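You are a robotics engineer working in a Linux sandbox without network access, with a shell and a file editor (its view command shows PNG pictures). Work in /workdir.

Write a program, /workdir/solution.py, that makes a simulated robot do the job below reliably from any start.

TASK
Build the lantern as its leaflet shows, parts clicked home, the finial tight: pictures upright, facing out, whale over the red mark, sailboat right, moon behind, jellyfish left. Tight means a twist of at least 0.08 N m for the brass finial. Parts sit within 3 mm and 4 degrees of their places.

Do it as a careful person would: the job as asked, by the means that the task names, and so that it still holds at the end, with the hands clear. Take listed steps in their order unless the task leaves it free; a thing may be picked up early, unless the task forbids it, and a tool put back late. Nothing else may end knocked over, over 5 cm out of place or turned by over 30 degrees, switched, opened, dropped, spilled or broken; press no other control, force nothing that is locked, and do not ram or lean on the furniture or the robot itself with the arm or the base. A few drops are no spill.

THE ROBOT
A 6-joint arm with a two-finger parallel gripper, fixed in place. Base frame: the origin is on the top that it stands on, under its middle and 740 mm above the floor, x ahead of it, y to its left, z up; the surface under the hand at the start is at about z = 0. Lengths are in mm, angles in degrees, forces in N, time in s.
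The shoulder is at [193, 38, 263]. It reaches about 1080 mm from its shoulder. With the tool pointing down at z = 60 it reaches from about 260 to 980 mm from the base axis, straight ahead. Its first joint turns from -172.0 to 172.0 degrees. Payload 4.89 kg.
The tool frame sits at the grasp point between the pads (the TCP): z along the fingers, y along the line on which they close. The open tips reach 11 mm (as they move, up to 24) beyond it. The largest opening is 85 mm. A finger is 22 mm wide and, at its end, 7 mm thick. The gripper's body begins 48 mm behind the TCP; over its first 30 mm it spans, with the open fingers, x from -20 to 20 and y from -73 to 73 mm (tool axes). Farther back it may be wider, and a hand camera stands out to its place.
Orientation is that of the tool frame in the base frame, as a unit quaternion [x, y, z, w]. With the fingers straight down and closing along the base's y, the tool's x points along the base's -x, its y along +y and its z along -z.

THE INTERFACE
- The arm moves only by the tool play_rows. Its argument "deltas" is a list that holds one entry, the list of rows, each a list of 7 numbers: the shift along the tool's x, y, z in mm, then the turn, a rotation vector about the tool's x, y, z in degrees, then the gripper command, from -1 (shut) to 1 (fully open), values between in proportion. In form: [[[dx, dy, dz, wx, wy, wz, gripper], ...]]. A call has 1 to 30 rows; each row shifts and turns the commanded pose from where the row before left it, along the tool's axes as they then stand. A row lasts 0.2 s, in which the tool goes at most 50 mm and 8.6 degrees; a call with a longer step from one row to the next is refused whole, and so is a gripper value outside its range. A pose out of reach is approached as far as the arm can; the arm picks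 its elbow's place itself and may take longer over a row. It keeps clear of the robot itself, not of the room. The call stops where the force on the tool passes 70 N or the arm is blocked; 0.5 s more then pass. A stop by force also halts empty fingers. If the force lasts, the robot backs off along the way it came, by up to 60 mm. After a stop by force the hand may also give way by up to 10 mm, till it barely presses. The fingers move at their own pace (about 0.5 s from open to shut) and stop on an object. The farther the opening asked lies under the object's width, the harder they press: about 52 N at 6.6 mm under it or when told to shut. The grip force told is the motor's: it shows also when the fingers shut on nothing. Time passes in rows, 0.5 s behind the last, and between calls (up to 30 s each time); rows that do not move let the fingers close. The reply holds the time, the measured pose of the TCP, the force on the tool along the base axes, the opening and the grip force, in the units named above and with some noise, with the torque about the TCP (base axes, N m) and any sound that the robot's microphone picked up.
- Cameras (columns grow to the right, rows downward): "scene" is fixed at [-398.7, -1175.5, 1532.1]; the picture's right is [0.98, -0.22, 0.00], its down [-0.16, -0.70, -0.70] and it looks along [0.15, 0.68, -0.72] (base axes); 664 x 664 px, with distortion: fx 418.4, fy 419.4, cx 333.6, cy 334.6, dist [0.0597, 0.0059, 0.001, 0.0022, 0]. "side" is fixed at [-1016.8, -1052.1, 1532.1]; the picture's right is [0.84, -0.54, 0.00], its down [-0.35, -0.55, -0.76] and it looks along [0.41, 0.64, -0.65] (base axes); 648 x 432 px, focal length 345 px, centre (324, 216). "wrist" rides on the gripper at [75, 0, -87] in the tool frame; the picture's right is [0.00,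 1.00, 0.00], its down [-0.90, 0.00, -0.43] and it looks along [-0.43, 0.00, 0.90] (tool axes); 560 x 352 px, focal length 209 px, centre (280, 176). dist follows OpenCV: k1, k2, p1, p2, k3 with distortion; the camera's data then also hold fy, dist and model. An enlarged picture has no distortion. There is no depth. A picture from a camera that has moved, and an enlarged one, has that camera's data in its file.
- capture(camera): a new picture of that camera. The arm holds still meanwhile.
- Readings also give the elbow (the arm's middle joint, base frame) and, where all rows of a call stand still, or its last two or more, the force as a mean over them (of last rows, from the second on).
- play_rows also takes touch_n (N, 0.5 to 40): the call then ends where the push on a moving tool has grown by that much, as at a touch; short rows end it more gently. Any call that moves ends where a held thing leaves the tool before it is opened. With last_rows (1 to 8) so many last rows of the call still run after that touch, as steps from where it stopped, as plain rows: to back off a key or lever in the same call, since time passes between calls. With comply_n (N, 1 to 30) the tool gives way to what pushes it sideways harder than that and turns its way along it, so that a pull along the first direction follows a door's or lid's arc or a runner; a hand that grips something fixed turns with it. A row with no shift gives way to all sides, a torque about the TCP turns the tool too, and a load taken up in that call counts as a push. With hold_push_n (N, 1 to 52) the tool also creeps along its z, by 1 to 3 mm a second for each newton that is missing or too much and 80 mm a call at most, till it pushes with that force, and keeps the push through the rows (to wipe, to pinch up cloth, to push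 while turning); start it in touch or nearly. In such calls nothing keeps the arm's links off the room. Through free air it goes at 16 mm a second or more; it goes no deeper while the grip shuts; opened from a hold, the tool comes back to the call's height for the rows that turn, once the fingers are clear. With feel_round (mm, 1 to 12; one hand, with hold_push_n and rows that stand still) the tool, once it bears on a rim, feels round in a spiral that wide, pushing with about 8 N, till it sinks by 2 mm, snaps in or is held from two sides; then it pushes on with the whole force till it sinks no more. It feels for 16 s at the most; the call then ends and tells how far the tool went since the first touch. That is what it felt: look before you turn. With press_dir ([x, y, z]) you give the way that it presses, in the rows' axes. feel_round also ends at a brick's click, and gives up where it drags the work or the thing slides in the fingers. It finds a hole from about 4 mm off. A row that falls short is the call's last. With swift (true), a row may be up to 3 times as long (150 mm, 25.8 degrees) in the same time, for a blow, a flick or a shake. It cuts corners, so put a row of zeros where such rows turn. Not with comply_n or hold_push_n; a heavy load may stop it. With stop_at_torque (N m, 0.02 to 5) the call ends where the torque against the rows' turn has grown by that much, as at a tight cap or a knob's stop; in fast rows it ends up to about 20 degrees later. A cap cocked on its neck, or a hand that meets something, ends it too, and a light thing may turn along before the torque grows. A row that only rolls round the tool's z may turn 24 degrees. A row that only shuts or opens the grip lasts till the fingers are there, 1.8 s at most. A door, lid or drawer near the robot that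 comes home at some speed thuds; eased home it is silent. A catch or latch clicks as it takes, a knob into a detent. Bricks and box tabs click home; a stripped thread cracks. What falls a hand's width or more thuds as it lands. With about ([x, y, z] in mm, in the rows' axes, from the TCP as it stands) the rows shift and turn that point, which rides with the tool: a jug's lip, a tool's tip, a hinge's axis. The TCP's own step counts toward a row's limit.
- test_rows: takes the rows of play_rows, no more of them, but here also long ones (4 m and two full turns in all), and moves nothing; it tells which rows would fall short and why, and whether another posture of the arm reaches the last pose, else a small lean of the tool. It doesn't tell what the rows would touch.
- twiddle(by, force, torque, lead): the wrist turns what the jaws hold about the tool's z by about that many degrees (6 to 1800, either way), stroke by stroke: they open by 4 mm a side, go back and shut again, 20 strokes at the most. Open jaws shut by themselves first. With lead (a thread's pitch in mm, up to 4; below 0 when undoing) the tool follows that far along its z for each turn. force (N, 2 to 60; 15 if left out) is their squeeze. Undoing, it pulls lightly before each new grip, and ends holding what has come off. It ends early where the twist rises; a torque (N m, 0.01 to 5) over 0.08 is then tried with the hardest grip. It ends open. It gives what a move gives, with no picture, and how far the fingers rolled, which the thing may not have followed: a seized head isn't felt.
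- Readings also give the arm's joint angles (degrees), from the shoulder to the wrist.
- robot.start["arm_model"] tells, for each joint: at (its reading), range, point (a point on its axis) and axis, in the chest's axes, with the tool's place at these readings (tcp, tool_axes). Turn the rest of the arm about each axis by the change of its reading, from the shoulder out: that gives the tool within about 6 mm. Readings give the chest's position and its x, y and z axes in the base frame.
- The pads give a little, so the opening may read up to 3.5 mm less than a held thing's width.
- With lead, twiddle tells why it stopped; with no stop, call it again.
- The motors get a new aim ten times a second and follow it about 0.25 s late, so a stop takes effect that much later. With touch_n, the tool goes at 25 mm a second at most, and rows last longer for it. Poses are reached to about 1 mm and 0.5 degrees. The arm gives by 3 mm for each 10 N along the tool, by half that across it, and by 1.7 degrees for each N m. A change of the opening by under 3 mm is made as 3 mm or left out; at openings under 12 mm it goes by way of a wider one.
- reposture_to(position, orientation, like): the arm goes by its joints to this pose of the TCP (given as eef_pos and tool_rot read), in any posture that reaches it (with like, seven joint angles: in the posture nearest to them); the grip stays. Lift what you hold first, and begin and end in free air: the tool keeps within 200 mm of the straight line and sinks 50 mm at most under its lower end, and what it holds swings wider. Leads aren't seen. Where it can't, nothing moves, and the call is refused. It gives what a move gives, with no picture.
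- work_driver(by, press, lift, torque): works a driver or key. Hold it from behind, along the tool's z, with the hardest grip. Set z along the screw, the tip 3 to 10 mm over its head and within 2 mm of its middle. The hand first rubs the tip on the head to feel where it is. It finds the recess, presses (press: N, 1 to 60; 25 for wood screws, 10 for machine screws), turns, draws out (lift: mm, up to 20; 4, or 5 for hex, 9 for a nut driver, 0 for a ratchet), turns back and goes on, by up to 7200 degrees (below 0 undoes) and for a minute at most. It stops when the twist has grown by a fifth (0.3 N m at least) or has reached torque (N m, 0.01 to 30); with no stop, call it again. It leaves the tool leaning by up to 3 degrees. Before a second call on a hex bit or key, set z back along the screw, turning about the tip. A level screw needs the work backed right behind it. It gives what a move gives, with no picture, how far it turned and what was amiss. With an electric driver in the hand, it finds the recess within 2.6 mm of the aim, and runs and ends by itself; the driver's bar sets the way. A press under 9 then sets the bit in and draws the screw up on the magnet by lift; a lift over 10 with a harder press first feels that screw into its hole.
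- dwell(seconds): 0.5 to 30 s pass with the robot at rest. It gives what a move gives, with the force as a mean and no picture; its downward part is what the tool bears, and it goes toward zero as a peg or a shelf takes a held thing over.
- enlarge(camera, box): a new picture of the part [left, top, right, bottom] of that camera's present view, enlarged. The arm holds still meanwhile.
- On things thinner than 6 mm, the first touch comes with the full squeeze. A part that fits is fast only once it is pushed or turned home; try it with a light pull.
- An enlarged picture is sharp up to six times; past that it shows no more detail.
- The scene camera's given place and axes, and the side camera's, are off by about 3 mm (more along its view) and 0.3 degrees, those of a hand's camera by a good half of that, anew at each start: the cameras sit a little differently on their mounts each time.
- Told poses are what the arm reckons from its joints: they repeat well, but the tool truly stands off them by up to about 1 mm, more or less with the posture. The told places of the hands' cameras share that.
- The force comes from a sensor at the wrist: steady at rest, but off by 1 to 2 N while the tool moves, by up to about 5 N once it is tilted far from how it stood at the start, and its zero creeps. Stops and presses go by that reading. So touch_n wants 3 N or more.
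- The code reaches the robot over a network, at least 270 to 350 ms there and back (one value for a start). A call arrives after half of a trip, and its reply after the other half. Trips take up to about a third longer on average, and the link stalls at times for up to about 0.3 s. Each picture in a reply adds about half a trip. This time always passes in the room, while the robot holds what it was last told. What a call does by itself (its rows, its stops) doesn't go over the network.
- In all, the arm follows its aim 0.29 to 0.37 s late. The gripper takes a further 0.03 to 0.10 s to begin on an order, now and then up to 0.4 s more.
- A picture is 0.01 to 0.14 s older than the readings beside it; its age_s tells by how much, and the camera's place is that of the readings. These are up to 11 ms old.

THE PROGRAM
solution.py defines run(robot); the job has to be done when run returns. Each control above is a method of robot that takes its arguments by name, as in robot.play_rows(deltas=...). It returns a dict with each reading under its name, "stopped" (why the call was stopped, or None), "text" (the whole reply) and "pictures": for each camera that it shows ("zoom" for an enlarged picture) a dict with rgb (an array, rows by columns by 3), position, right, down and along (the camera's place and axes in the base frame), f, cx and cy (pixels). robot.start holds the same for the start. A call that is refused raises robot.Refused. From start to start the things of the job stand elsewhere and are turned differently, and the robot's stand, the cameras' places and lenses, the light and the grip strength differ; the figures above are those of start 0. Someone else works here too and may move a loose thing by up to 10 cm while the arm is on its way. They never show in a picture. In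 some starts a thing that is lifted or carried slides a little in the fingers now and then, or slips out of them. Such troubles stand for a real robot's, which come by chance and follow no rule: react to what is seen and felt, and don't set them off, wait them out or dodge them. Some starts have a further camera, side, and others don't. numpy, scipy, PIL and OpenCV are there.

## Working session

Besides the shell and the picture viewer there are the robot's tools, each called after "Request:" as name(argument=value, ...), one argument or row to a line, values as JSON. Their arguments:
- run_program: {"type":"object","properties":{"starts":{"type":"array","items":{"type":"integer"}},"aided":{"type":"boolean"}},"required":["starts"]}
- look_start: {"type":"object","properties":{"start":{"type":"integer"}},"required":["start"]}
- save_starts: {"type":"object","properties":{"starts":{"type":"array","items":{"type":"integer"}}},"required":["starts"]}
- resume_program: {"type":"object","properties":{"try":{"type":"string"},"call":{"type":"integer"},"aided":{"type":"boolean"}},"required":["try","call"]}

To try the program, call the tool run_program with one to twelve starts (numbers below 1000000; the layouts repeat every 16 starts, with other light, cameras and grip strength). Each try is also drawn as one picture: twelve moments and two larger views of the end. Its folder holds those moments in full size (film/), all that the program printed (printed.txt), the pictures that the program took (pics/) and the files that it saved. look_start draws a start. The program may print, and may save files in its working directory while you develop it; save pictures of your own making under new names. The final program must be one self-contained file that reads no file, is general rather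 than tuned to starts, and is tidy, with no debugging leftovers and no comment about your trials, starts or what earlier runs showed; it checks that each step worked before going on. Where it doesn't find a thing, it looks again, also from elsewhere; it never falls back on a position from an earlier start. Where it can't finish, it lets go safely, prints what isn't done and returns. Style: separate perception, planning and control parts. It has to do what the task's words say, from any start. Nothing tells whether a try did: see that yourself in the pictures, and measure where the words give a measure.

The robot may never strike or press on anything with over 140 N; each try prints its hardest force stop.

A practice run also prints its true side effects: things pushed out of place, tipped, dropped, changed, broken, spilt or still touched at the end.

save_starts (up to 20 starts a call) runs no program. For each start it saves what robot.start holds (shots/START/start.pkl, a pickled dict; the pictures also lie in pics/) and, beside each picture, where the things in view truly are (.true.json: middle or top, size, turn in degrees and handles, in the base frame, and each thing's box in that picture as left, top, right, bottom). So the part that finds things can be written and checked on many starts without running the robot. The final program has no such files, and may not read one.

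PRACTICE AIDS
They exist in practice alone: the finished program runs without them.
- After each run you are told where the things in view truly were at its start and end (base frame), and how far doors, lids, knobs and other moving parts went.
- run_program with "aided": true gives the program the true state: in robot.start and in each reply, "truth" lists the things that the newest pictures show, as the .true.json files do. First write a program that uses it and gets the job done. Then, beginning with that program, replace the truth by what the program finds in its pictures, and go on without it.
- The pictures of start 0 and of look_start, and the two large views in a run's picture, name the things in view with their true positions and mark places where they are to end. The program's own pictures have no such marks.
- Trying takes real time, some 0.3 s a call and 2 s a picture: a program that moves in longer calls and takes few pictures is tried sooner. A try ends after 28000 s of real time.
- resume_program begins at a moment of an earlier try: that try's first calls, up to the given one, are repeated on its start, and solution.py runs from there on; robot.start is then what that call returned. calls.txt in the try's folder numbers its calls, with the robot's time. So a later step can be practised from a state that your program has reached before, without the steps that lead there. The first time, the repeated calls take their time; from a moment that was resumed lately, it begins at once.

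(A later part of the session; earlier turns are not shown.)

View /tmp/m.png

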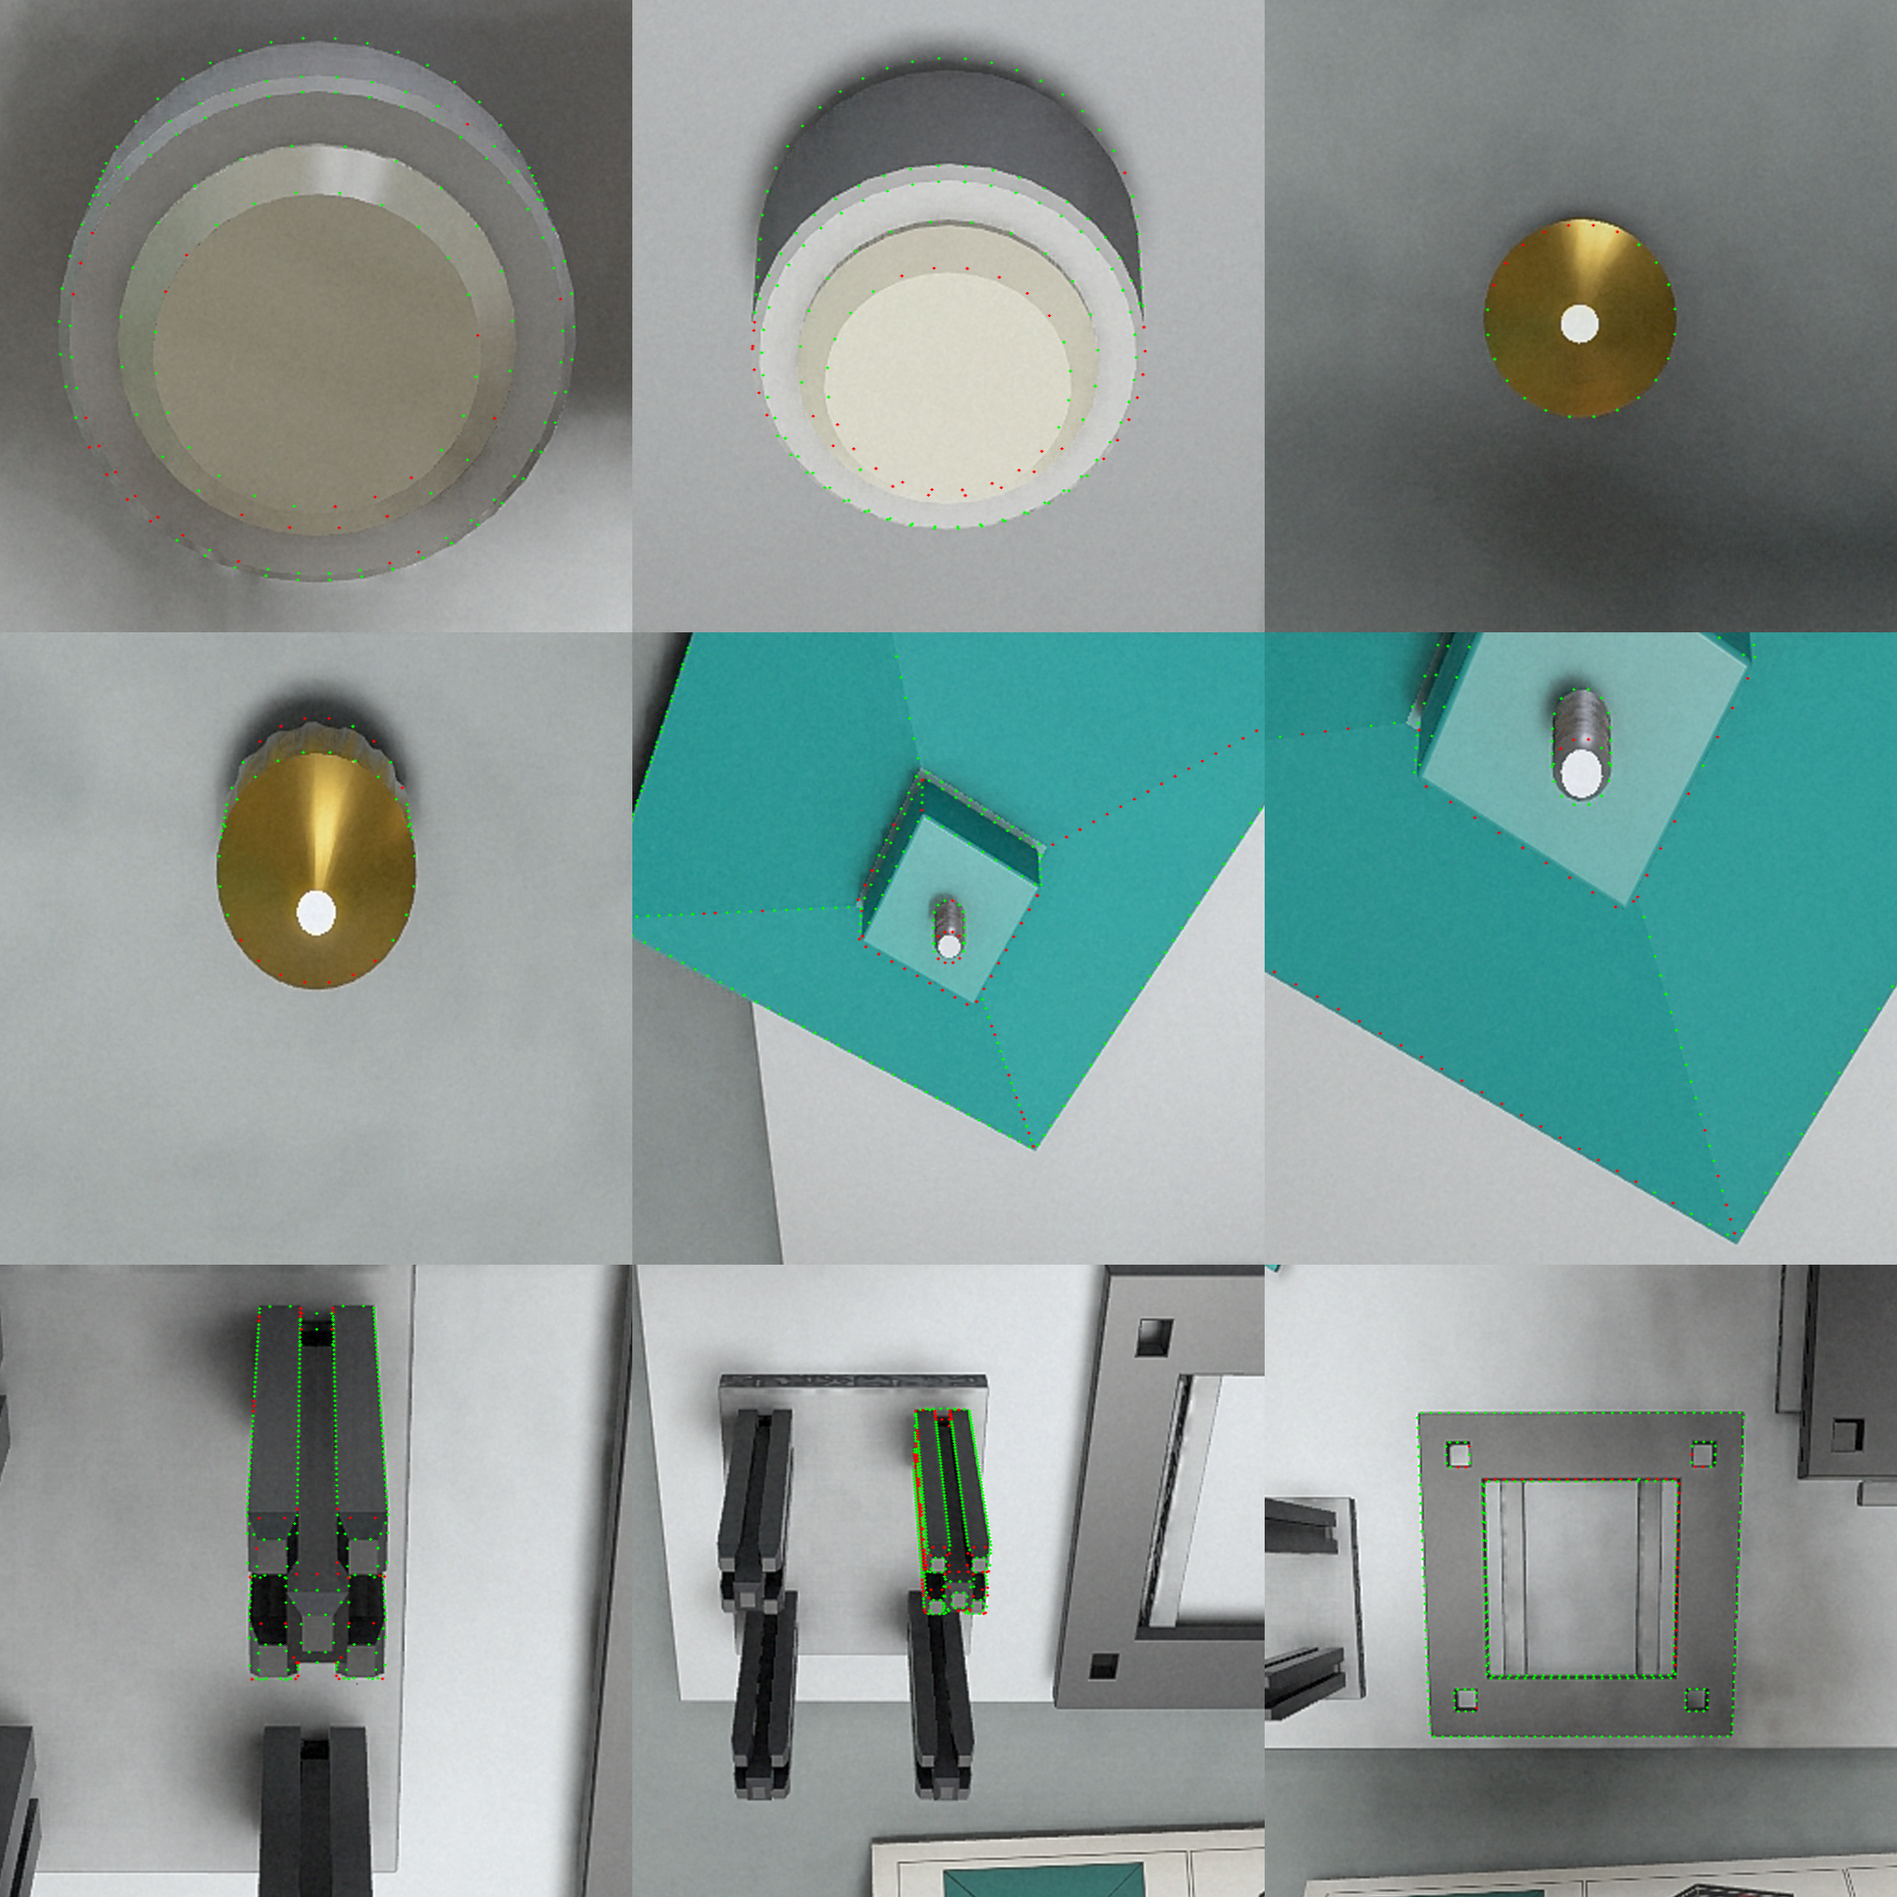

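```bash
cd /workdir; ls; ls dev dev/src runs; cat dev/src/a_geometry.py dev/src/b_models.py
```

```text
dev
pics
runs
shots
solution.py
start0
dev:
lib0.py
mont.py
off.py
src
t1.py
tools.py

dev/src:
a_geometry.py
b_models.py
c_perception.py

runs:
002_start0
003_start0
004_start0
005_start0
006_start0
007_start1
007_start11
007_start2
007_start3
007_start4
007_start6
008_start1
009_start1
"""Builds the picture lantern: LED puck, posts, panels, top frame, roof and finial.

The file has four parts: models of the things, perception (edge fitting in the
hand camera's pictures), planning (grips, clearances, resting places) and control.
Lengths are in mm, angles in degrees and forces in N. A pose is a 4 x 4 matrix.
"""
import itertools

import cv2
import numpy as np
from scipy.spatial import ConvexHull
from scipy.spatial.transform import Rotation

X, Y, Z = np.eye(3)


class Trouble(Exception):
    """A step did not go as planned."""


class Dropped(Trouble):
    """The held part has left the fingers."""


# ----------------------------------------------------------------------------
# Geometry
# ----------------------------------------------------------------------------

def unit(v):
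    v = np.asarray(v, float)
    return v / np.maximum(np.linalg.norm(v, axis=-1, keepdims=True), 1e-9)


def turn(axis, degrees):
    return Rotation.from_rotvec(unit(axis) * degrees, degrees=True).as_matrix()


def rotvec(R):
    return Rotation.from_matrix(R).as_rotvec(degrees=True)


def angle_between(a, b):
    return float(np.degrees(np.arccos(np.clip(unit(a) @ unit(b), -1, 1))))


def swing(a, b):
    """The smallest rotation that takes direction a to direction b."""
    axis = np.cross(a, b)
    if np.linalg.norm(axis) < 1e-9:
        axis = np.cross(a, X if abs(unit(a)[0]) < 0.9 else Y)
    return turn(axis, angle_between(a, b))


def pose(t=(0, 0, 0), R=None):
    T = np.eye(4)
    T[:3, 3] = t
    if R is not None:
        T[:3, :3] = R
    return T


def upright(t, yaw=0.0):
    return pose(t, turn(Z, yaw))


def inverse(T):
    return pose(-T[:3, :3].T @ T[:3, 3], T[:3, :3].T)


def apply(T, points):
    return np.asarray(points, float) @ T[:3, :3].T + T[:3, 3]


def shifted(T, by):
    return pose(T[:3, 3] + by, T[:3, :3])


def turned(T, R, about):
    """The pose after the rotation R about a point, both in the outer frame."""
    return pose(about + R @ (T[:3, 3] - about), R @ T[:3, :3])


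def tilt_of(T):
    return angle_between(T[:3, 2], Z)


def yaw_of(T):
    R = swing(T[:3, 2], Z) @ T[:3, :3]
    return float(np.degrees(np.arctan2(R[1, 0], R[0, 0])))


def wrap(angle, period=360.0):
    return (angle + period / 2) % period - period / 2


def grid(*axes):
    return np.stack(np.meshgrid(*axes, indexing="ij"), -1).reshape(-1, len(axes)).astype(float)


# ----------------------------------------------------------------------------
# Models of the things. A part's origin is the middle of its foot, with z up.
# ----------------------------------------------------------------------------

def rectangle(z, wide, deep=None, at=(0, 0)):
    a, b = wide / 2, (deep or wide) / 2
    return np.array([[a, b, z], [-a, b, z], [-a, -b, z], [a, -b, z]]) + [*at, 0]


def circle(z, diameter, corners=24):
    a = np.arange(corners) * 2 * np.pi / corners
    return np.c_[diameter / 2 * np.cos(a), diameter / 2 * np.sin(a), np.full(corners, z)]


def block(z0, z1, wide, deep=None, at=(0, 0)):
    return [rectangle(z0, wide, deep, at), rectangle(z1, wide, deep, at)]


class Solid:
    """A convex body, given by points."""

    def __init__(self, points):
        points = np.vstack(points)
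        hull = ConvexHull(points)
        self.corners = points[hull.vertices]
        self.triangles = points[hull.simplices]
        self.planes = np.unique(np.round(hull.equations, 5), axis=0)

    def distance(self, points):
        """A lower bound of the points' distances; below zero inside."""
        return (points @ self.planes[:, :3].T + self.planes[:, 3]).max(1)

    def hides(self, points, eye):
        """Which points lie behind or in the body, seen from the eye."""
        start = points @ self.planes[:, :3].T + self.planes[:, 3] + 0.15
        rate = (eye - points) @ self.planes[:, :3].T
        rate[np.abs(rate) < 1e-9] = 1e-9
        cut = -start / rate
        enter = np.where(rate < 0, cut, 0.0).max(1)
        return np.maximum(enter, 0.0) < np.where(rate > 0, cut, 1.0).min(1)

    def skin(self, spacing):
        """Points spread over the surface."""
        points = []
        for a, b, c in self.triangles:
            n = int(max(np.linalg.norm([b - a, c - a, c - b], axis=1)) / spacing) + 2
            w = grid(np.linspace(0, 1, n), np.linspace(0, 1, n))
            w = w[w.sum(1) < 1.001]
            points.append(a + w[:, :1] * (b - a) + w[:, 1:] * (c - a))
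        points = np.vstack(points)
        keep = np.unique(np.floor(points / (0.7 * spacing)), axis=0, return_index=True)[1]
        return np.vstack([points[keep], self.corners])


class Shape:
    """A rigid thing: convex solids, and points along the edges that a camera can see.

    bodies and hollows are stacks of rings. cores, if given, replace the bodies as solids.
    """

    def __init__(self, bodies, hollows=(), cores=None, spacing=3.0, round_=False):
        self.solids = [Solid(rings) for rings in cores or bodies]
        self.corners = np.vstack([s.corners for s in self.solids])
        self.middle = (self.corners.min(0) + self.corners.max(0)) / 2
        self.radius = float(np.linalg.norm(self.corners - self.middle, axis=1).max())
        self.skin = np.vstack([s.skin(5.0) for s in self.solids])
        self.round = round_
        edges = [e for rings in bodies for e in self._edges(rings, 1)]
        edges += [e for rings in hollows for e in self._edges(rings, -1)]
        rows = []
        for a, b, first, second, smooth in edges:
            length = np.linalg.norm(b - a)
            n = max(1, round(length / spacing))
            if length > 1.0:
                rows += [[*(a + (b - a) * (i + 0.5) / n), *unit(b - a), *first, *second, smooth]
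                         for i in range(n)]
        rows = np.array(rows)
        rows = rows[np.all([s.distance(rows[:, :3]) > -0.3 for s in self.solids], axis=0)]
        self.points, self.tangents, self.first, self.second = np.split(rows[:, :12], 4, axis=1)
        self.smooth = rows[:, 12] > 0

    @staticmethod
    def _edges(rings, side):
        n = len(rings[0])
        faces = [np.tile(-Z, (n, 1))]
        for low, high in zip(rings, rings[1:]):
            faces.append(side * unit(np.cross(np.roll(low, -1, 0) - low, high - low)))
        faces.append(np.tile(Z, (n, 1)))
        for k, ring in enumerate(rings):
            for i in range(n):
                yield ring[i], ring[(i + 1) % n], faces[k][i], faces[k + 1][i], False
                if k and side > 0:
                    yield rings[k - 1][i], ring[i], faces[k][i - 1], faces[k][i], n > 4

    def facing(self, eye, pick=slice(None)):
        """Which edge points are turned toward the eye (or eyes), in the shape's frame."""
        points, first, second = self.points[pick], self.first[pick], self.second[pick]
        a = eye @ first.T > (points * first).sum(1)
        b = eye @ second.T > (points * second).sum(1)
        return np.where(self.smooth[pick], a ^ b, a | b)


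def four(offset):
    return [(x * offset, y * offset) for x in (1, -1) for y in (1, -1)]


def sides(offset):
    return [(offset, 0), (0, offset), (-offset, 0), (0, -offset)]


PITCH = 41.0            # posts and panels stand this far from the lantern's axis
BASE_HEIGHT = 18.0
SOCKET_FLOOR = 8.0      # floor of the puck's recess and of the posts' sockets
POST_LENGTH, POST_SHOULDER = 106.0, 99.0
PANEL_WIDTH, PANEL_HEIGHT = 75.0, 88.0
FRAME_HEIGHT, FRAME_BAR = 9.0, 20.8
ROOF_SPIGOT, ROOF_BOSS, ROOF_HEIGHT = 7.0, 51.0, 62.0
PLATE_HEIGHT = 9.0
RED_MARK = np.array([-51.5, 0.0, BASE_HEIGHT])

BASE = Shape([block(0, BASE_HEIGHT, 108)],
             [block(SOCKET_FLOOR, BASE_HEIGHT, 10.3, at=at) for at in four(PITCH)]
             + [[circle(SOCKET_FLOOR, 43, 32), circle(BASE_HEIGHT, 43, 32)]])
PUCK = Shape([[circle(0, 42), circle(19, 42), circle(20, 40)], [circle(20, 32), circle(23, 26)]],
             round_=True)
POST = Shape([block(10, 96, 5, at=at) + [rectangle(POST_SHOULDER, 3, at=at)] for at in four(4.5)]
             + [[rectangle(0, 6.5)] + block(2, 10, 9.5),
                block(POST_SHOULDER, 104, 6.2) + [rectangle(POST_LENGTH, 3.2)]],
             cores=[block(10, 96, 5, at=at) + [rectangle(POST_SHOULDER, 3, at=at)] for at in four(4.5)]
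             + [[rectangle(0, 6.5)] + block(2, 10, 9.5), block(10, 104, 6.2) + [rectangle(POST_LENGTH, 3.2)]],
             spacing=2.0)
PANEL = Shape([block(0, PANEL_HEIGHT, 3, PANEL_WIDTH)], spacing=1.5)  # its picture faces +x
FRAME = Shape([block(0, FRAME_HEIGHT, 108)],
              [block(0, FRAME_HEIGHT, 108 - 2 * FRAME_BAR)]
              + [block(0, FRAME_HEIGHT, 7.8, at=at) for at in four(PITCH)],
              cores=[block(0, FRAME_HEIGHT, FRAME_BAR if x else 108, FRAME_BAR if y else 108, (x, y))
                     for x, y in sides(54 - FRAME_BAR / 2)])
ROOF = Shape([block(0, ROOF_SPIGOT, 65.5), block(ROOF_SPIGOT, 9, 114) + [rectangle(37, 28)],
              block(37, ROOF_BOSS, 26), [circle(ROOF_BOSS, 6, 12), circle(ROOF_HEIGHT, 6, 12)]])
FINIAL = Shape([[circle(0, 21), circle(12, 22), circle(24, 4)]], spacing=2.0, round_=True)

# The jig, in the frame of the base that lies in its nest.
PANEL_SLOTS = [(-35, 235), (75, 235), (-35, 125), (75, 125)]
POST_HOLES = [(95 + x, -245 + y) for x, y in four(23)]
FRAME_REST = (88, -130, 10)
JIG = Shape([block(-PLATE_HEIGHT, 0, 240, 600, (30, 0)), block(0, 10, 70, at=(95, -245))]
            + [block(0, 15, 20, 88, at) for at in PANEL_SLOTS]
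            + [block(0, 10, 100, 8, (88, -130 + y)) for y in (23, -23)]
            + [block(0, 8, 8 if x else 64, 8 if y else 64, (x, y)) for x, y in sides(59)],
            [block(0, 15, 4.2, 77, at) for at in PANEL_SLOTS]
            + [block(1, 10, 10.3, at=at) for at in POST_HOLES], spacing=5.0)

# The hand, in the tool frame.
CAMERA = np.array([75.0, 0.0, -87.0])
WRIST = [Solid(block(-80, -48, 40, 76)), Solid([circle(-235, 80, 12), circle(-78, 80, 12)]),
         Solid(block(-135, -78, 24, 36, (-46, 0))), Solid(block(-122, -76, 66, 32, (68, 0))),
         Solid([circle(-310, 120, 12), circle(-180, 120, 12)])]


def tip_depth(opening):
    """How far the finger tips lie beyond the TCP."""
    return float(np.interp(opening, [0, 22, 42, 60, 73, 85], [24.0, 24.1, 22.2, 18.9, 15.3, 10.7]))


def fingers(opening):
    """Pads, their backings and the links behind them."""
    inner, tip = opening / 2, tip_depth(opening)
    pieces = [(11, [(0, 0), (7, 0), (7, 38), (0, 38)]),
              (9, [(5, 6), (11, 6), (13, 12), (13, 38), (5, 38)]),
              (15, [(1, 37), (31, 36), (35, 45), (70 - inner, 78), (68 - inner, tip + 85),
                    (10 - inner, tip + 65), (0, 50)])]
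    return [Solid([[x, side * (inner + y), tip - back] for y, back in outline for x in (-half, half)])
            for half, outline in pieces for side in (1, -1)]


class Thing:
    """A shape at a pose. Things with a kind are parts of the lantern."""

    def __init__(self, shape, T):
        self.shape, self.T = shape, T

    @property
    def middle(self):
        return apply(self.T, self.shape.middle)

    def hides(self, points, eye):
        back = inverse(self.T)
        points, eye = apply(back, points), apply(back, eye)
        return np.any([s.hides(points, eye) for s in self.shape.solids], axis=0)
```

```bash
cd /workdir; cat dev/src/c_perception.py dev/off.py dev/t1.py dev/lib0.py
```

```text
# ----------------------------------------------------------------------------
# Perception
# ----------------------------------------------------------------------------

def sample(image, uv):
    """Bilinear lookup at pixel places of shape (rows, columns, 2)."""
    uv = (uv - 0.5).astype(np.float32)
    return cv2.remap(image, uv[..., 0], uv[..., 1], cv2.INTER_LINEAR, borderMode=cv2.BORDER_REPLICATE)


class View:
    """A picture of the hand camera. mount corrects the camera's told place, in the tool frame."""

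    DIRECTIONS = 12

    def __init__(self, picture, tool, opening, mount):
        self.rgb = np.ascontiguousarray(picture["rgb"][..., :3])
        self.size = np.array(self.rgb.shape[1::-1])
        self.focal, self.centre = float(picture["f"]), np.array([picture["cx"], picture["cy"]], float)
        axes = np.array([picture["right"], picture["down"], picture["along"]], float).T
        self.told = pose(picture["position"], Rotation.from_matrix(axes).as_matrix())
        self.tool, self.fingers = tool, fingers(opening) + WRIST[:1]
        self.set_mount(mount)
        smooth = cv2.GaussianBlur(self.rgb.astype(np.float32), (0, 0), 0.7)
        self.dx = cv2.Sobel(smooth, cv2.CV_32F, 1, 0, scale=1 / 8)
        self.dy = cv2.Sobel(smooth, cv2.CV_32F, 0, 1, scale=1 / 8)
        grain = float(np.median(np.hypot(self.dx, self.dy)))
        self.faint = 0.4 + 1.8 * grain + 0.004 * cv2.GaussianBlur(smooth.mean(2), (0, 0), 3)
        self._distances = None

    def set_mount(self, mount):
        camera = self.tool @ mount @ inverse(self.tool) @ self.told
        self.eye, self.axes = camera[:3, 3], camera[:3, :3]

    def project(self, points):
        local = (np.asarray(points) - self.eye) @ self.axes
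        return self.centre + self.focal * local[..., :2] / np.maximum(local[..., 2:], 1.0)

    def ray(self, uv):
        xy = (np.asarray(uv, float) - self.centre) / self.focal
        return unit(np.concatenate([xy, np.ones_like(xy[..., :1])], -1) @ self.axes.T)

    def at_height(self, uv, z):
        ray = self.ray(uv)
        return self.eye + ray * (z - self.eye[2]) / np.minimum(ray[..., 2:], -1e-3)

    def scale(self, point):
        """Pixels for each mm at that point."""
        return self.focal / max((point - self.eye) @ self.axes[:, 2], 20.0)

    def inside(self, uv, border=2):
        return np.all((uv > border) & (uv < self.size - border), axis=-1)

    def hand_mask(self):
        mask = np.zeros(self.rgb.shape[:2], np.uint8)
        for solid in self.fingers:
            uv = np.clip(self.project(apply(self.tool, solid.corners)), -2e4, 2e4)
            cv2.fillConvexPoly(mask, cv2.convexHull(uv.astype(np.int32)), 1)
        return cv2.dilate(mask, np.ones((7, 7), np.uint8)) > 0

    def visible(self, thing, others=()):
        """Indices of the thing's edge points that this picture can show."""
        shape = thing.shape
        index = np.flatnonzero(shape.facing(apply(inverse(thing.T), self.eye)))
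        index = index[self.inside(self.project(apply(thing.T, shape.points[index])))]
        points = apply(thing.T, shape.points[index])
        hidden = thing.hides(points, self.eye)
        for other in others:
            hidden |= other.hides(points, self.eye)
        back = inverse(self.tool)
        for solid in self.fingers:
            hidden |= solid.hides(apply(back, points), apply(back, self.eye))
        return index[~hidden]

    def edge_map(self):
        """Thin edges, and the direction of the gradient across them."""
        xx, yy = (self.dx ** 2).mean(2), (self.dy ** 2).mean(2)
        across = 0.5 * np.arctan2(2 * (self.dx * self.dy).mean(2), xx - yy)
        strength = np.sqrt(xx + yy) / self.faint
        gx, gy = (np.clip(20 * strength * f(across), -3e4, 3e4).astype(np.int16) for f in (np.cos, np.sin))
        return (cv2.Canny(gx, gy, 22, 44, L2gradient=True) > 0) & ~self.hand_mask(), across

    def distances(self):
        """For each direction, how far each pixel is from an edge of that direction."""
        if self._distances is None:
            edges, across = self.edge_map()
            step = np.pi / self.DIRECTIONS
            self._distances = np.array([
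                cv2.distanceTransform((~(edges & (np.abs(wrap(across - k * step, np.pi)) < step))).astype(np.uint8),
                                      cv2.DIST_L2, 3) for k in range(self.DIRECTIONS)])
        return self._distances


def match_edges(thing, view, reach, others):
    """Looks across each visible model edge, up to reach mm, for an edge in the picture.

    Returns the points, how their offsets (in pixels) change as they shift, the offsets
    and a weight from 0 to 1 for each.
    """
    index = view.visible(thing, others)
    points = apply(thing.T, thing.shape.points[index])
    if not len(index):
        return points, points, np.zeros(0), np.zeros(0)
    uv = view.project(points)
    along = unit(view.project(points + 0.1 * thing.shape.tangents[index] @ thing.T[:3, :3].T) - uv)
    normal = along[:, ::-1] * [1, -1]
    span = max(2.0, reach * view.scale(thing.middle))
    steps = np.linspace(-span - 0.5, span + 0.5, 2 * int(min(2 * span, 40)) + 3)
    line = uv[:, None] + steps[:, None] * normal[:, None]
    dx, dy = (sum(sample(d, line + k * along[:, None]) for k in (-1.5, 0, 1.5)) / 3 for d in (view.dx, view.dy))
    across = np.sqrt(((dx * normal[:, :1, None] + dy * normal[:, 1:, None]) ** 2).mean(2))
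    skew = np.sqrt(((dx * along[:, :1, None] + dy * along[:, 1:, None]) ** 2).mean(2))
    strength = across / sample(view.faint, line)
    before, here, after = across[:, :-2], across[:, 1:-1], across[:, 2:]
    peak = (here > before) & (here >= after) & (strength[:, 1:-1] > 1) & (skew[:, 1:-1] < 0.6 * here)
    worth = peak * np.log1p(strength[:, 1:-1]) * np.exp(-0.5 * (steps[1:-1] / (0.7 * span)) ** 2)
    rows, best = np.arange(len(points)), worth.argmax(1)
    a, b, c = before[rows, best], here[rows, best], after[rows, best]
    offsets = steps[1 + best] + (steps[1] - steps[0]) * np.clip(0.5 * (a - c) / (a - 2 * b + c - 1e-6), -1, 1)
    weights = (worth[rows, best] > 0) * np.minimum(1.0, strength[rows, 1 + best] / 3)
    rates = np.stack([((view.project(points + 0.1 * e) - uv) * normal).sum(1) / 0.1 for e in (X, Y, Z)], 1)
    return points, rates, offsets, weights


def edge_equations(thing, view, reach, others, pivot):
    """Weighted rows that tie a shift (mm) and a turn (degrees) about the pivot to the edges."""
    points, rates, offsets, weights = match_edges(thing, view, reach, others)
    loose = max(0.8, 0.5 * reach * view.scale(thing.middle))
    weights = np.sqrt(weights) / (1 + (offsets / loose) ** 2) / (2 * loose)
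    rows = np.c_[rates, np.radians(np.cross(points - pivot, rates))]
    return rows * weights[:, None], offsets * weights


def agreement(thing, views, others=()):
    """The share of the visible model edges that the pictures confirm."""
    good = total = 0
    for view in views:
        _, _, offsets, weights = match_edges(thing, view, 0.5, others)
        good += np.sum((weights > 0) & (np.abs(offsets) < max(1.0, 0.45 * view.scale(thing.middle))))
        total += len(offsets)
    return good / (total + 10.0)


FREE = (10, 10, 10, 15, 15, 15)
LEVEL = (10, 10, 0.3, 0.01, 0.01, 10)


def fit(thing, views, leeway=FREE, reach=3.0, others=(), axes=None, pivot=None):
    """Refines a pose on the pictures' edges.

    leeway tells how far the thing is expected to be shifted along and turned about the axes.
    """
    basis = np.kron(np.eye(2), np.eye(3) if axes is None else axes)
    pivot = thing.middle if pivot is None else pivot
    prior, state, fitted = np.diag(1.0 / np.square(leeway)), np.zeros(6), thing
    while True:
        for _ in range(3):
            parts = [edge_equations(fitted, v, reach, others, pivot + basis[:3, :3] @ state[:3]) for v in views]
            rows, offsets = np.vstack([p[0] for p in parts]) @ basis, np.hstack([p[1] for p in parts])
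            state += np.linalg.solve(rows.T @ rows + prior, rows.T @ offsets - prior @ state)
            shift, spin = np.split(basis @ state, 2)
            fitted = Thing(thing.shape, shifted(turned(thing.T, turn(spin, np.linalg.norm(spin)), pivot), shift))
        if reach <= 0.6:
            return fitted
        reach /= 2


def calibrate(base, views, others):
    """Finds the camera's true mount and the base's pose from views with the hand turned differently."""
    leeway = np.array([10, 10, 0.2, 0.01, 0.01, 10, 3, 3, 3, 0.3, 0.3, 0.3])
    prior, state, start = np.diag(leeway ** -2.0), np.zeros(12), base
    mount = np.eye(4)
    for reach in (5, 5, 4, 3, 2, 2, 1, 1, 0.6, 0.6):
        rows, offsets = [], []
        for view in views:
            own, offset = edge_equations(base, view, reach, others, base.middle)
            about_eye = own[:, 3:] + np.radians(np.cross(base.middle - view.eye, own[:, :3]))
            rows.append(np.c_[own, -own[:, :3] @ view.tool[:3, :3], -about_eye @ view.tool[:3, :3]])
            offsets.append(offset)
        rows, offsets = np.vstack(rows), np.hstack(offsets)
        state += np.linalg.solve(rows.T @ rows + prior, rows.T @ offsets - prior @ state)
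        base = Thing(BASE, shifted(turned(start.T, turn(Z, state[5]), start.middle), state[:3]))
        mount = shifted(turned(np.eye(4), turn(state[9:], np.linalg.norm(state[9:])), CAMERA), state[6:9])
        for view in views:
            view.set_mount(mount)
    return mount, base

import glob,pickle,sys,time
src=''.join(open(f).read() for f in sorted(glob.glob('/workdir/dev/src/[a-z]_*.py')))
exec(compile(src,'SRC','exec'))
open('/tmp/SRC.py','w').write(src)
def load(f): return pickle.load(open(f,'rb'))
def oldview(f,mount=np.eye(4),opening=85):
    p=load(f); v=View(p,pose(p['eef'],Rotation.from_quat(p['rot']).as_matrix()),opening,mount); v.truth=p.get('truth'); return v
def draw(view,things,others=(),sc=2,gamma=.8,crop=None):
    im=cv2.resize((255*(view.rgb[...,::-1]/255.)**gamma).astype(np.uint8),None,fx=sc,fy=sc,interpolation=cv2.INTER_CUBIC)
    for th in things:
        pts,_,off,w=match_edges(th,view,.5,[o for o in others if o is not th])
        for q,o,ww in zip(view.project(pts),off,w):
            ok=ww>0 and abs(o)<max(1,.45*view.scale(th.middle))
            cv2.circle(im,(int(q[0]*sc*8-4),int(q[1]*sc*8-4)),8,(0,255,0) if ok else (0,0,255),-1,cv2.LINE_AA,3)
    if crop:
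        u,v=view.project(things[0].middle)*sc; u=int(np.clip(u-crop/2,0,im.shape[1]-crop)); v=int(np.clip(v-crop/2,0,im.shape[0]-crop)); im=im[v:v+crop,u:u+crop]
    return im
def sheet(ims,cols,out='/tmp/m.png'):
    h=max(i.shape[0] for i in ims); w=max(i.shape[1] for i in ims); M=np.zeros(((len(ims)+cols-1)//cols*h,cols*w,3),np.uint8)
    for k,i in enumerate(ims): M[k//cols*h:k//cols*h+i.shape[0],k%cols*w:k%cols*w+i.shape[1]]=i
    cv2.imwrite(out,M)
def desc(th): return f'{np.round(th.middle,2)} yaw {yaw_of(th.T):.2f} tilt {tilt_of(th.T):.2f}'
exec(open('/workdir/dev/off.py').read())
np.set_printoptions(suppress=True,precision=2)
for s in (1,3,4,6,11):
    vs=[oldview(f'/workdir/runs/007_start{s}/base{y}.pkl') for y in (0,90,180)]
    t=time.time(); m,b=calibrate(Thing(BASE,upright([235,-490,9])),vs,[])
    print(s,apply(m,CAMERA)-CAMERA,rotvec(m[:3,:3]),desc(b),agreement(b,vs),time.time()-t)
d='/workdir/runs/003_start0/'
vs=[oldview(d+f'{n}.pkl') for n in ('base0','base0t','base1','base2')]
m,b=calibrate(Thing(BASE,upright([235,-490,9])),vs,[]); print(apply(m,CAMERA)-CAMERA,rotvec(m[:3,:3]),desc(b),agreement(b,vs))
ims=[]
for shape,T,names,lee in [(PUCK,upright([178,-594,9]),['puck0','puck0t'],LEVEL),(FINIAL,upright([82,-512,0]),['fin0','fin0t'],LEVEL),(ROOF,upright([147,-742,9],-29),['roof0t','roof0top','roof0'],LEVEL),(POST,upright([307,-712,10]),['post0top','post0t','post0'],LEVEL),(FRAME,upright([323,-620,19]),['frame0','frame0t'],LEVEL)]:
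    vs=[oldview(d+n+'.pkl',m) for n in names]
    th=fit(Thing(shape,T),vs,lee,1.5); print(names,desc(th),agreement(th,vs))
    ims+=[draw(v,[th],crop=680) for v in vs[:2]]
sheet(ims[:9],3)
import numpy as np, cv2, pickle
from scipy.spatial.transform import Rotation as Rot

def down(yaw=0.0, pitch=0.0):
    """yaw 0: tool x along -x. pitch>0 leans the fingers toward the tool's -x."""
    R = Rot.from_euler('z', yaw, degrees=True).as_matrix() @ np.diag([-1., 1, -1])
    return R @ Rot.from_euler('y', -pitch, degrees=True).as_matrix()

class Arm:
    def __init__(s, robot):
        s.r = robot; s.last = robot.start
        s.p = np.array(s.last['eef_pos'], float); s.R = Rot.from_quat(s.last['tool_rot']).as_matrix()
        s.g = 1.0; s.n = 0
    def meas(s):
        return np.array(s.last['eef_pos'], float), Rot.from_quat(s.last['tool_rot']).as_matrix()
    def rows(s, p, R, step=40, turn=8, g=None):
        g = s.g if g is None else g
        rv = Rot.from_matrix(s.R.T @ R).as_rotvec(degrees=True)
        n = max(1, int(np.ceil(max(np.linalg.norm(p - s.p) / step, np.linalg.norm(rv) / turn))))
        out = []; Rc = s.R.copy(); d = (p - s.p) / n
        for i in range(n):
            out.append([*(Rc.T @ d), *(rv / n), g]); Rc = Rc @ Rot.from_rotvec(rv / n, degrees=True).as_matrix()
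        return [[float(v) for v in r] for r in out]
    def go(s, p, R=None, step=40, g=None, **kw):
        p = np.array(p, float); R = s.R if R is None else R
        rows = s.rows(p, R, step, g=g)
        if g is not None: s.g = g
        for i in range(0, len(rows), 30):
            s.last = s.r.play_rows(deltas=[rows[i:i + 30]], **kw)
            if s.last['stopped']: break
        if s.last['stopped']:
            s.p, s.R = s.meas()
        else:
            s.p, s.R = p, R
        return s.last
    def keep(s, name, pic):
        with open(name + '.pkl', 'wb') as f: pickle.dump(dict(pic, eef=s.last['eef_pos'], rot=s.last['tool_rot']), f)
        cv2.imwrite(name + '.png', np.ascontiguousarray(pic['rgb'][..., ::-1]))
    def shot(s, name, cam='wrist'):
        r = s.r.capture(camera=cam); s.keep(name, r['pictures'][cam]); return r['pictures'][cam]
    def zoom(s, name, box, cam='wrist'):
        r = s.r.enlarge(camera=cam, box=[int(v) for v in box]); s.keep(name, r['pictures']['zoom']); return r['pictures']['zoom']

def proj(pic, P):
    d = np.atleast_2d(P) - np.array(pic['position'])
    z = d @ np.array(pic['along'])
    return np.c_[pic['cx'] + pic['f'] * (d @ np.array(pic['right'])) / z, pic['cy'] + pic['f'] * (d @ np.array(pic['down'])) / z]

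CAM = np.array([75., 0, -87])
def look(a, name, target, yaw, dist, pitch=0.0, size=150, ang=15.0):
    """camera at dist from the target, which lies ang degrees off the tool axis."""
    R = down(yaw, pitch); target = np.array(target, float)
    d = R @ np.array([-np.sin(np.radians(ang)), 0, np.cos(np.radians(ang))])
    p = target - dist * d - R @ CAM
    z = max(230, p[2], a.p[2])
    if np.linalg.norm(p[:2] - a.p[:2]) > 5 or np.abs(R - a.R).max() > 0.01:
        a.go([a.p[0], a.p[1], z]); a.go([p[0], p[1], z], R)
    r = a.go(p, R)
    if r['stopped'] or 'short' in r['text']: print(name, r['text'])
    pic = a.shot(name + '_w')
    u, v = proj(pic, target)[0]
    h = max(59, size * pic['f'] / dist) / 2; w = h * 560 / 352
    return a.zoom(name, [max(0, u - w), max(0, v - h), min(560, u + w), min(352, v + h)])

def brief(tag, r):
    skip = ('clock', 'eef_pos', 'tool_rot', 'ft_force', 'torque:', 'opening', 'gripper_force', 'joint', 'elbow', 'chest', 'truth')
    extra = [l for l in r['text'].split('\n') if not l.startswith(skip)]
    print(tag, r['clock'], r['eef_pos'], 'F', r['ft_force'], 'T', r['torque'], 'o', r['opening'], r['gripper_force'], r['stopped'], extra)
    return r
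def gr(o): return float(np.clip(o / 42.5 - 1, -1, 1))
def grip(a, o):
    a.g = gr(o); a.last = a.r.play_rows(deltas=[[[0, 0, 0, 0, 0, 0, a.g]]]); return a.last
def still(a, n=2, **kw):
    a.last = a.r.play_rows(deltas=[[[0, 0, 0, 0, 0, 0, a.g]] * n], **kw); return a.last
def truth(a, pat):
    r = a.r.capture(camera='scene')
    for t in r.get('truth', []):
        if pat in t['name']: print('   truth', t['name'], t['centre'], t['yaw'], t['tilt'], t['foot_top_z'])

LOG = None
def log(*a):
    global LOG
    if LOG is None: LOG = open('log.txt', 'w')
    print(*a, file=LOG, flush=True)
def brief(tag, r):
    skip = ('clock', 'eef_pos', 'tool_rot', 'ft_force', 'torque:', 'opening', 'gripper_force', 'joint', 'elbow', 'chest', 'truth', 'mean force', 'stopped in row')
    extra = [l for l in r['text'].split('\n') if not l.startswith(skip)]
    log(tag, r['eef_pos'], 'F', r['ft_force'], 'T', r['torque'], 'o', r['opening'], r['gripper_force'], (r['stopped'] or '')[:40], *extra)
    return r
def truth(a, pat, near=None):
    r = a.r.capture(camera='scene')
    for t in r.get('truth', []):
        if pat in t['name'] and (near is None or np.hypot(*(np.array(t['centre'][:2]) - near[:2])) < 20): log('   truth', t['name'], t['centre'], t['yaw'], t['tilt'], t['foot_top_z'])
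def push(a, tag, fmax=48, d=3.0):
    for i in range(14):
        r = a.go(a.p + [0, 0, -d])
        if 'heard' in r['text'] or r['ft_force'][2] > fmax:
            brief(tag, r); 
            if r['ft_force'][2] > fmax or 'snap' in r['text']: break
    else: brief(tag + ' none', r)
```

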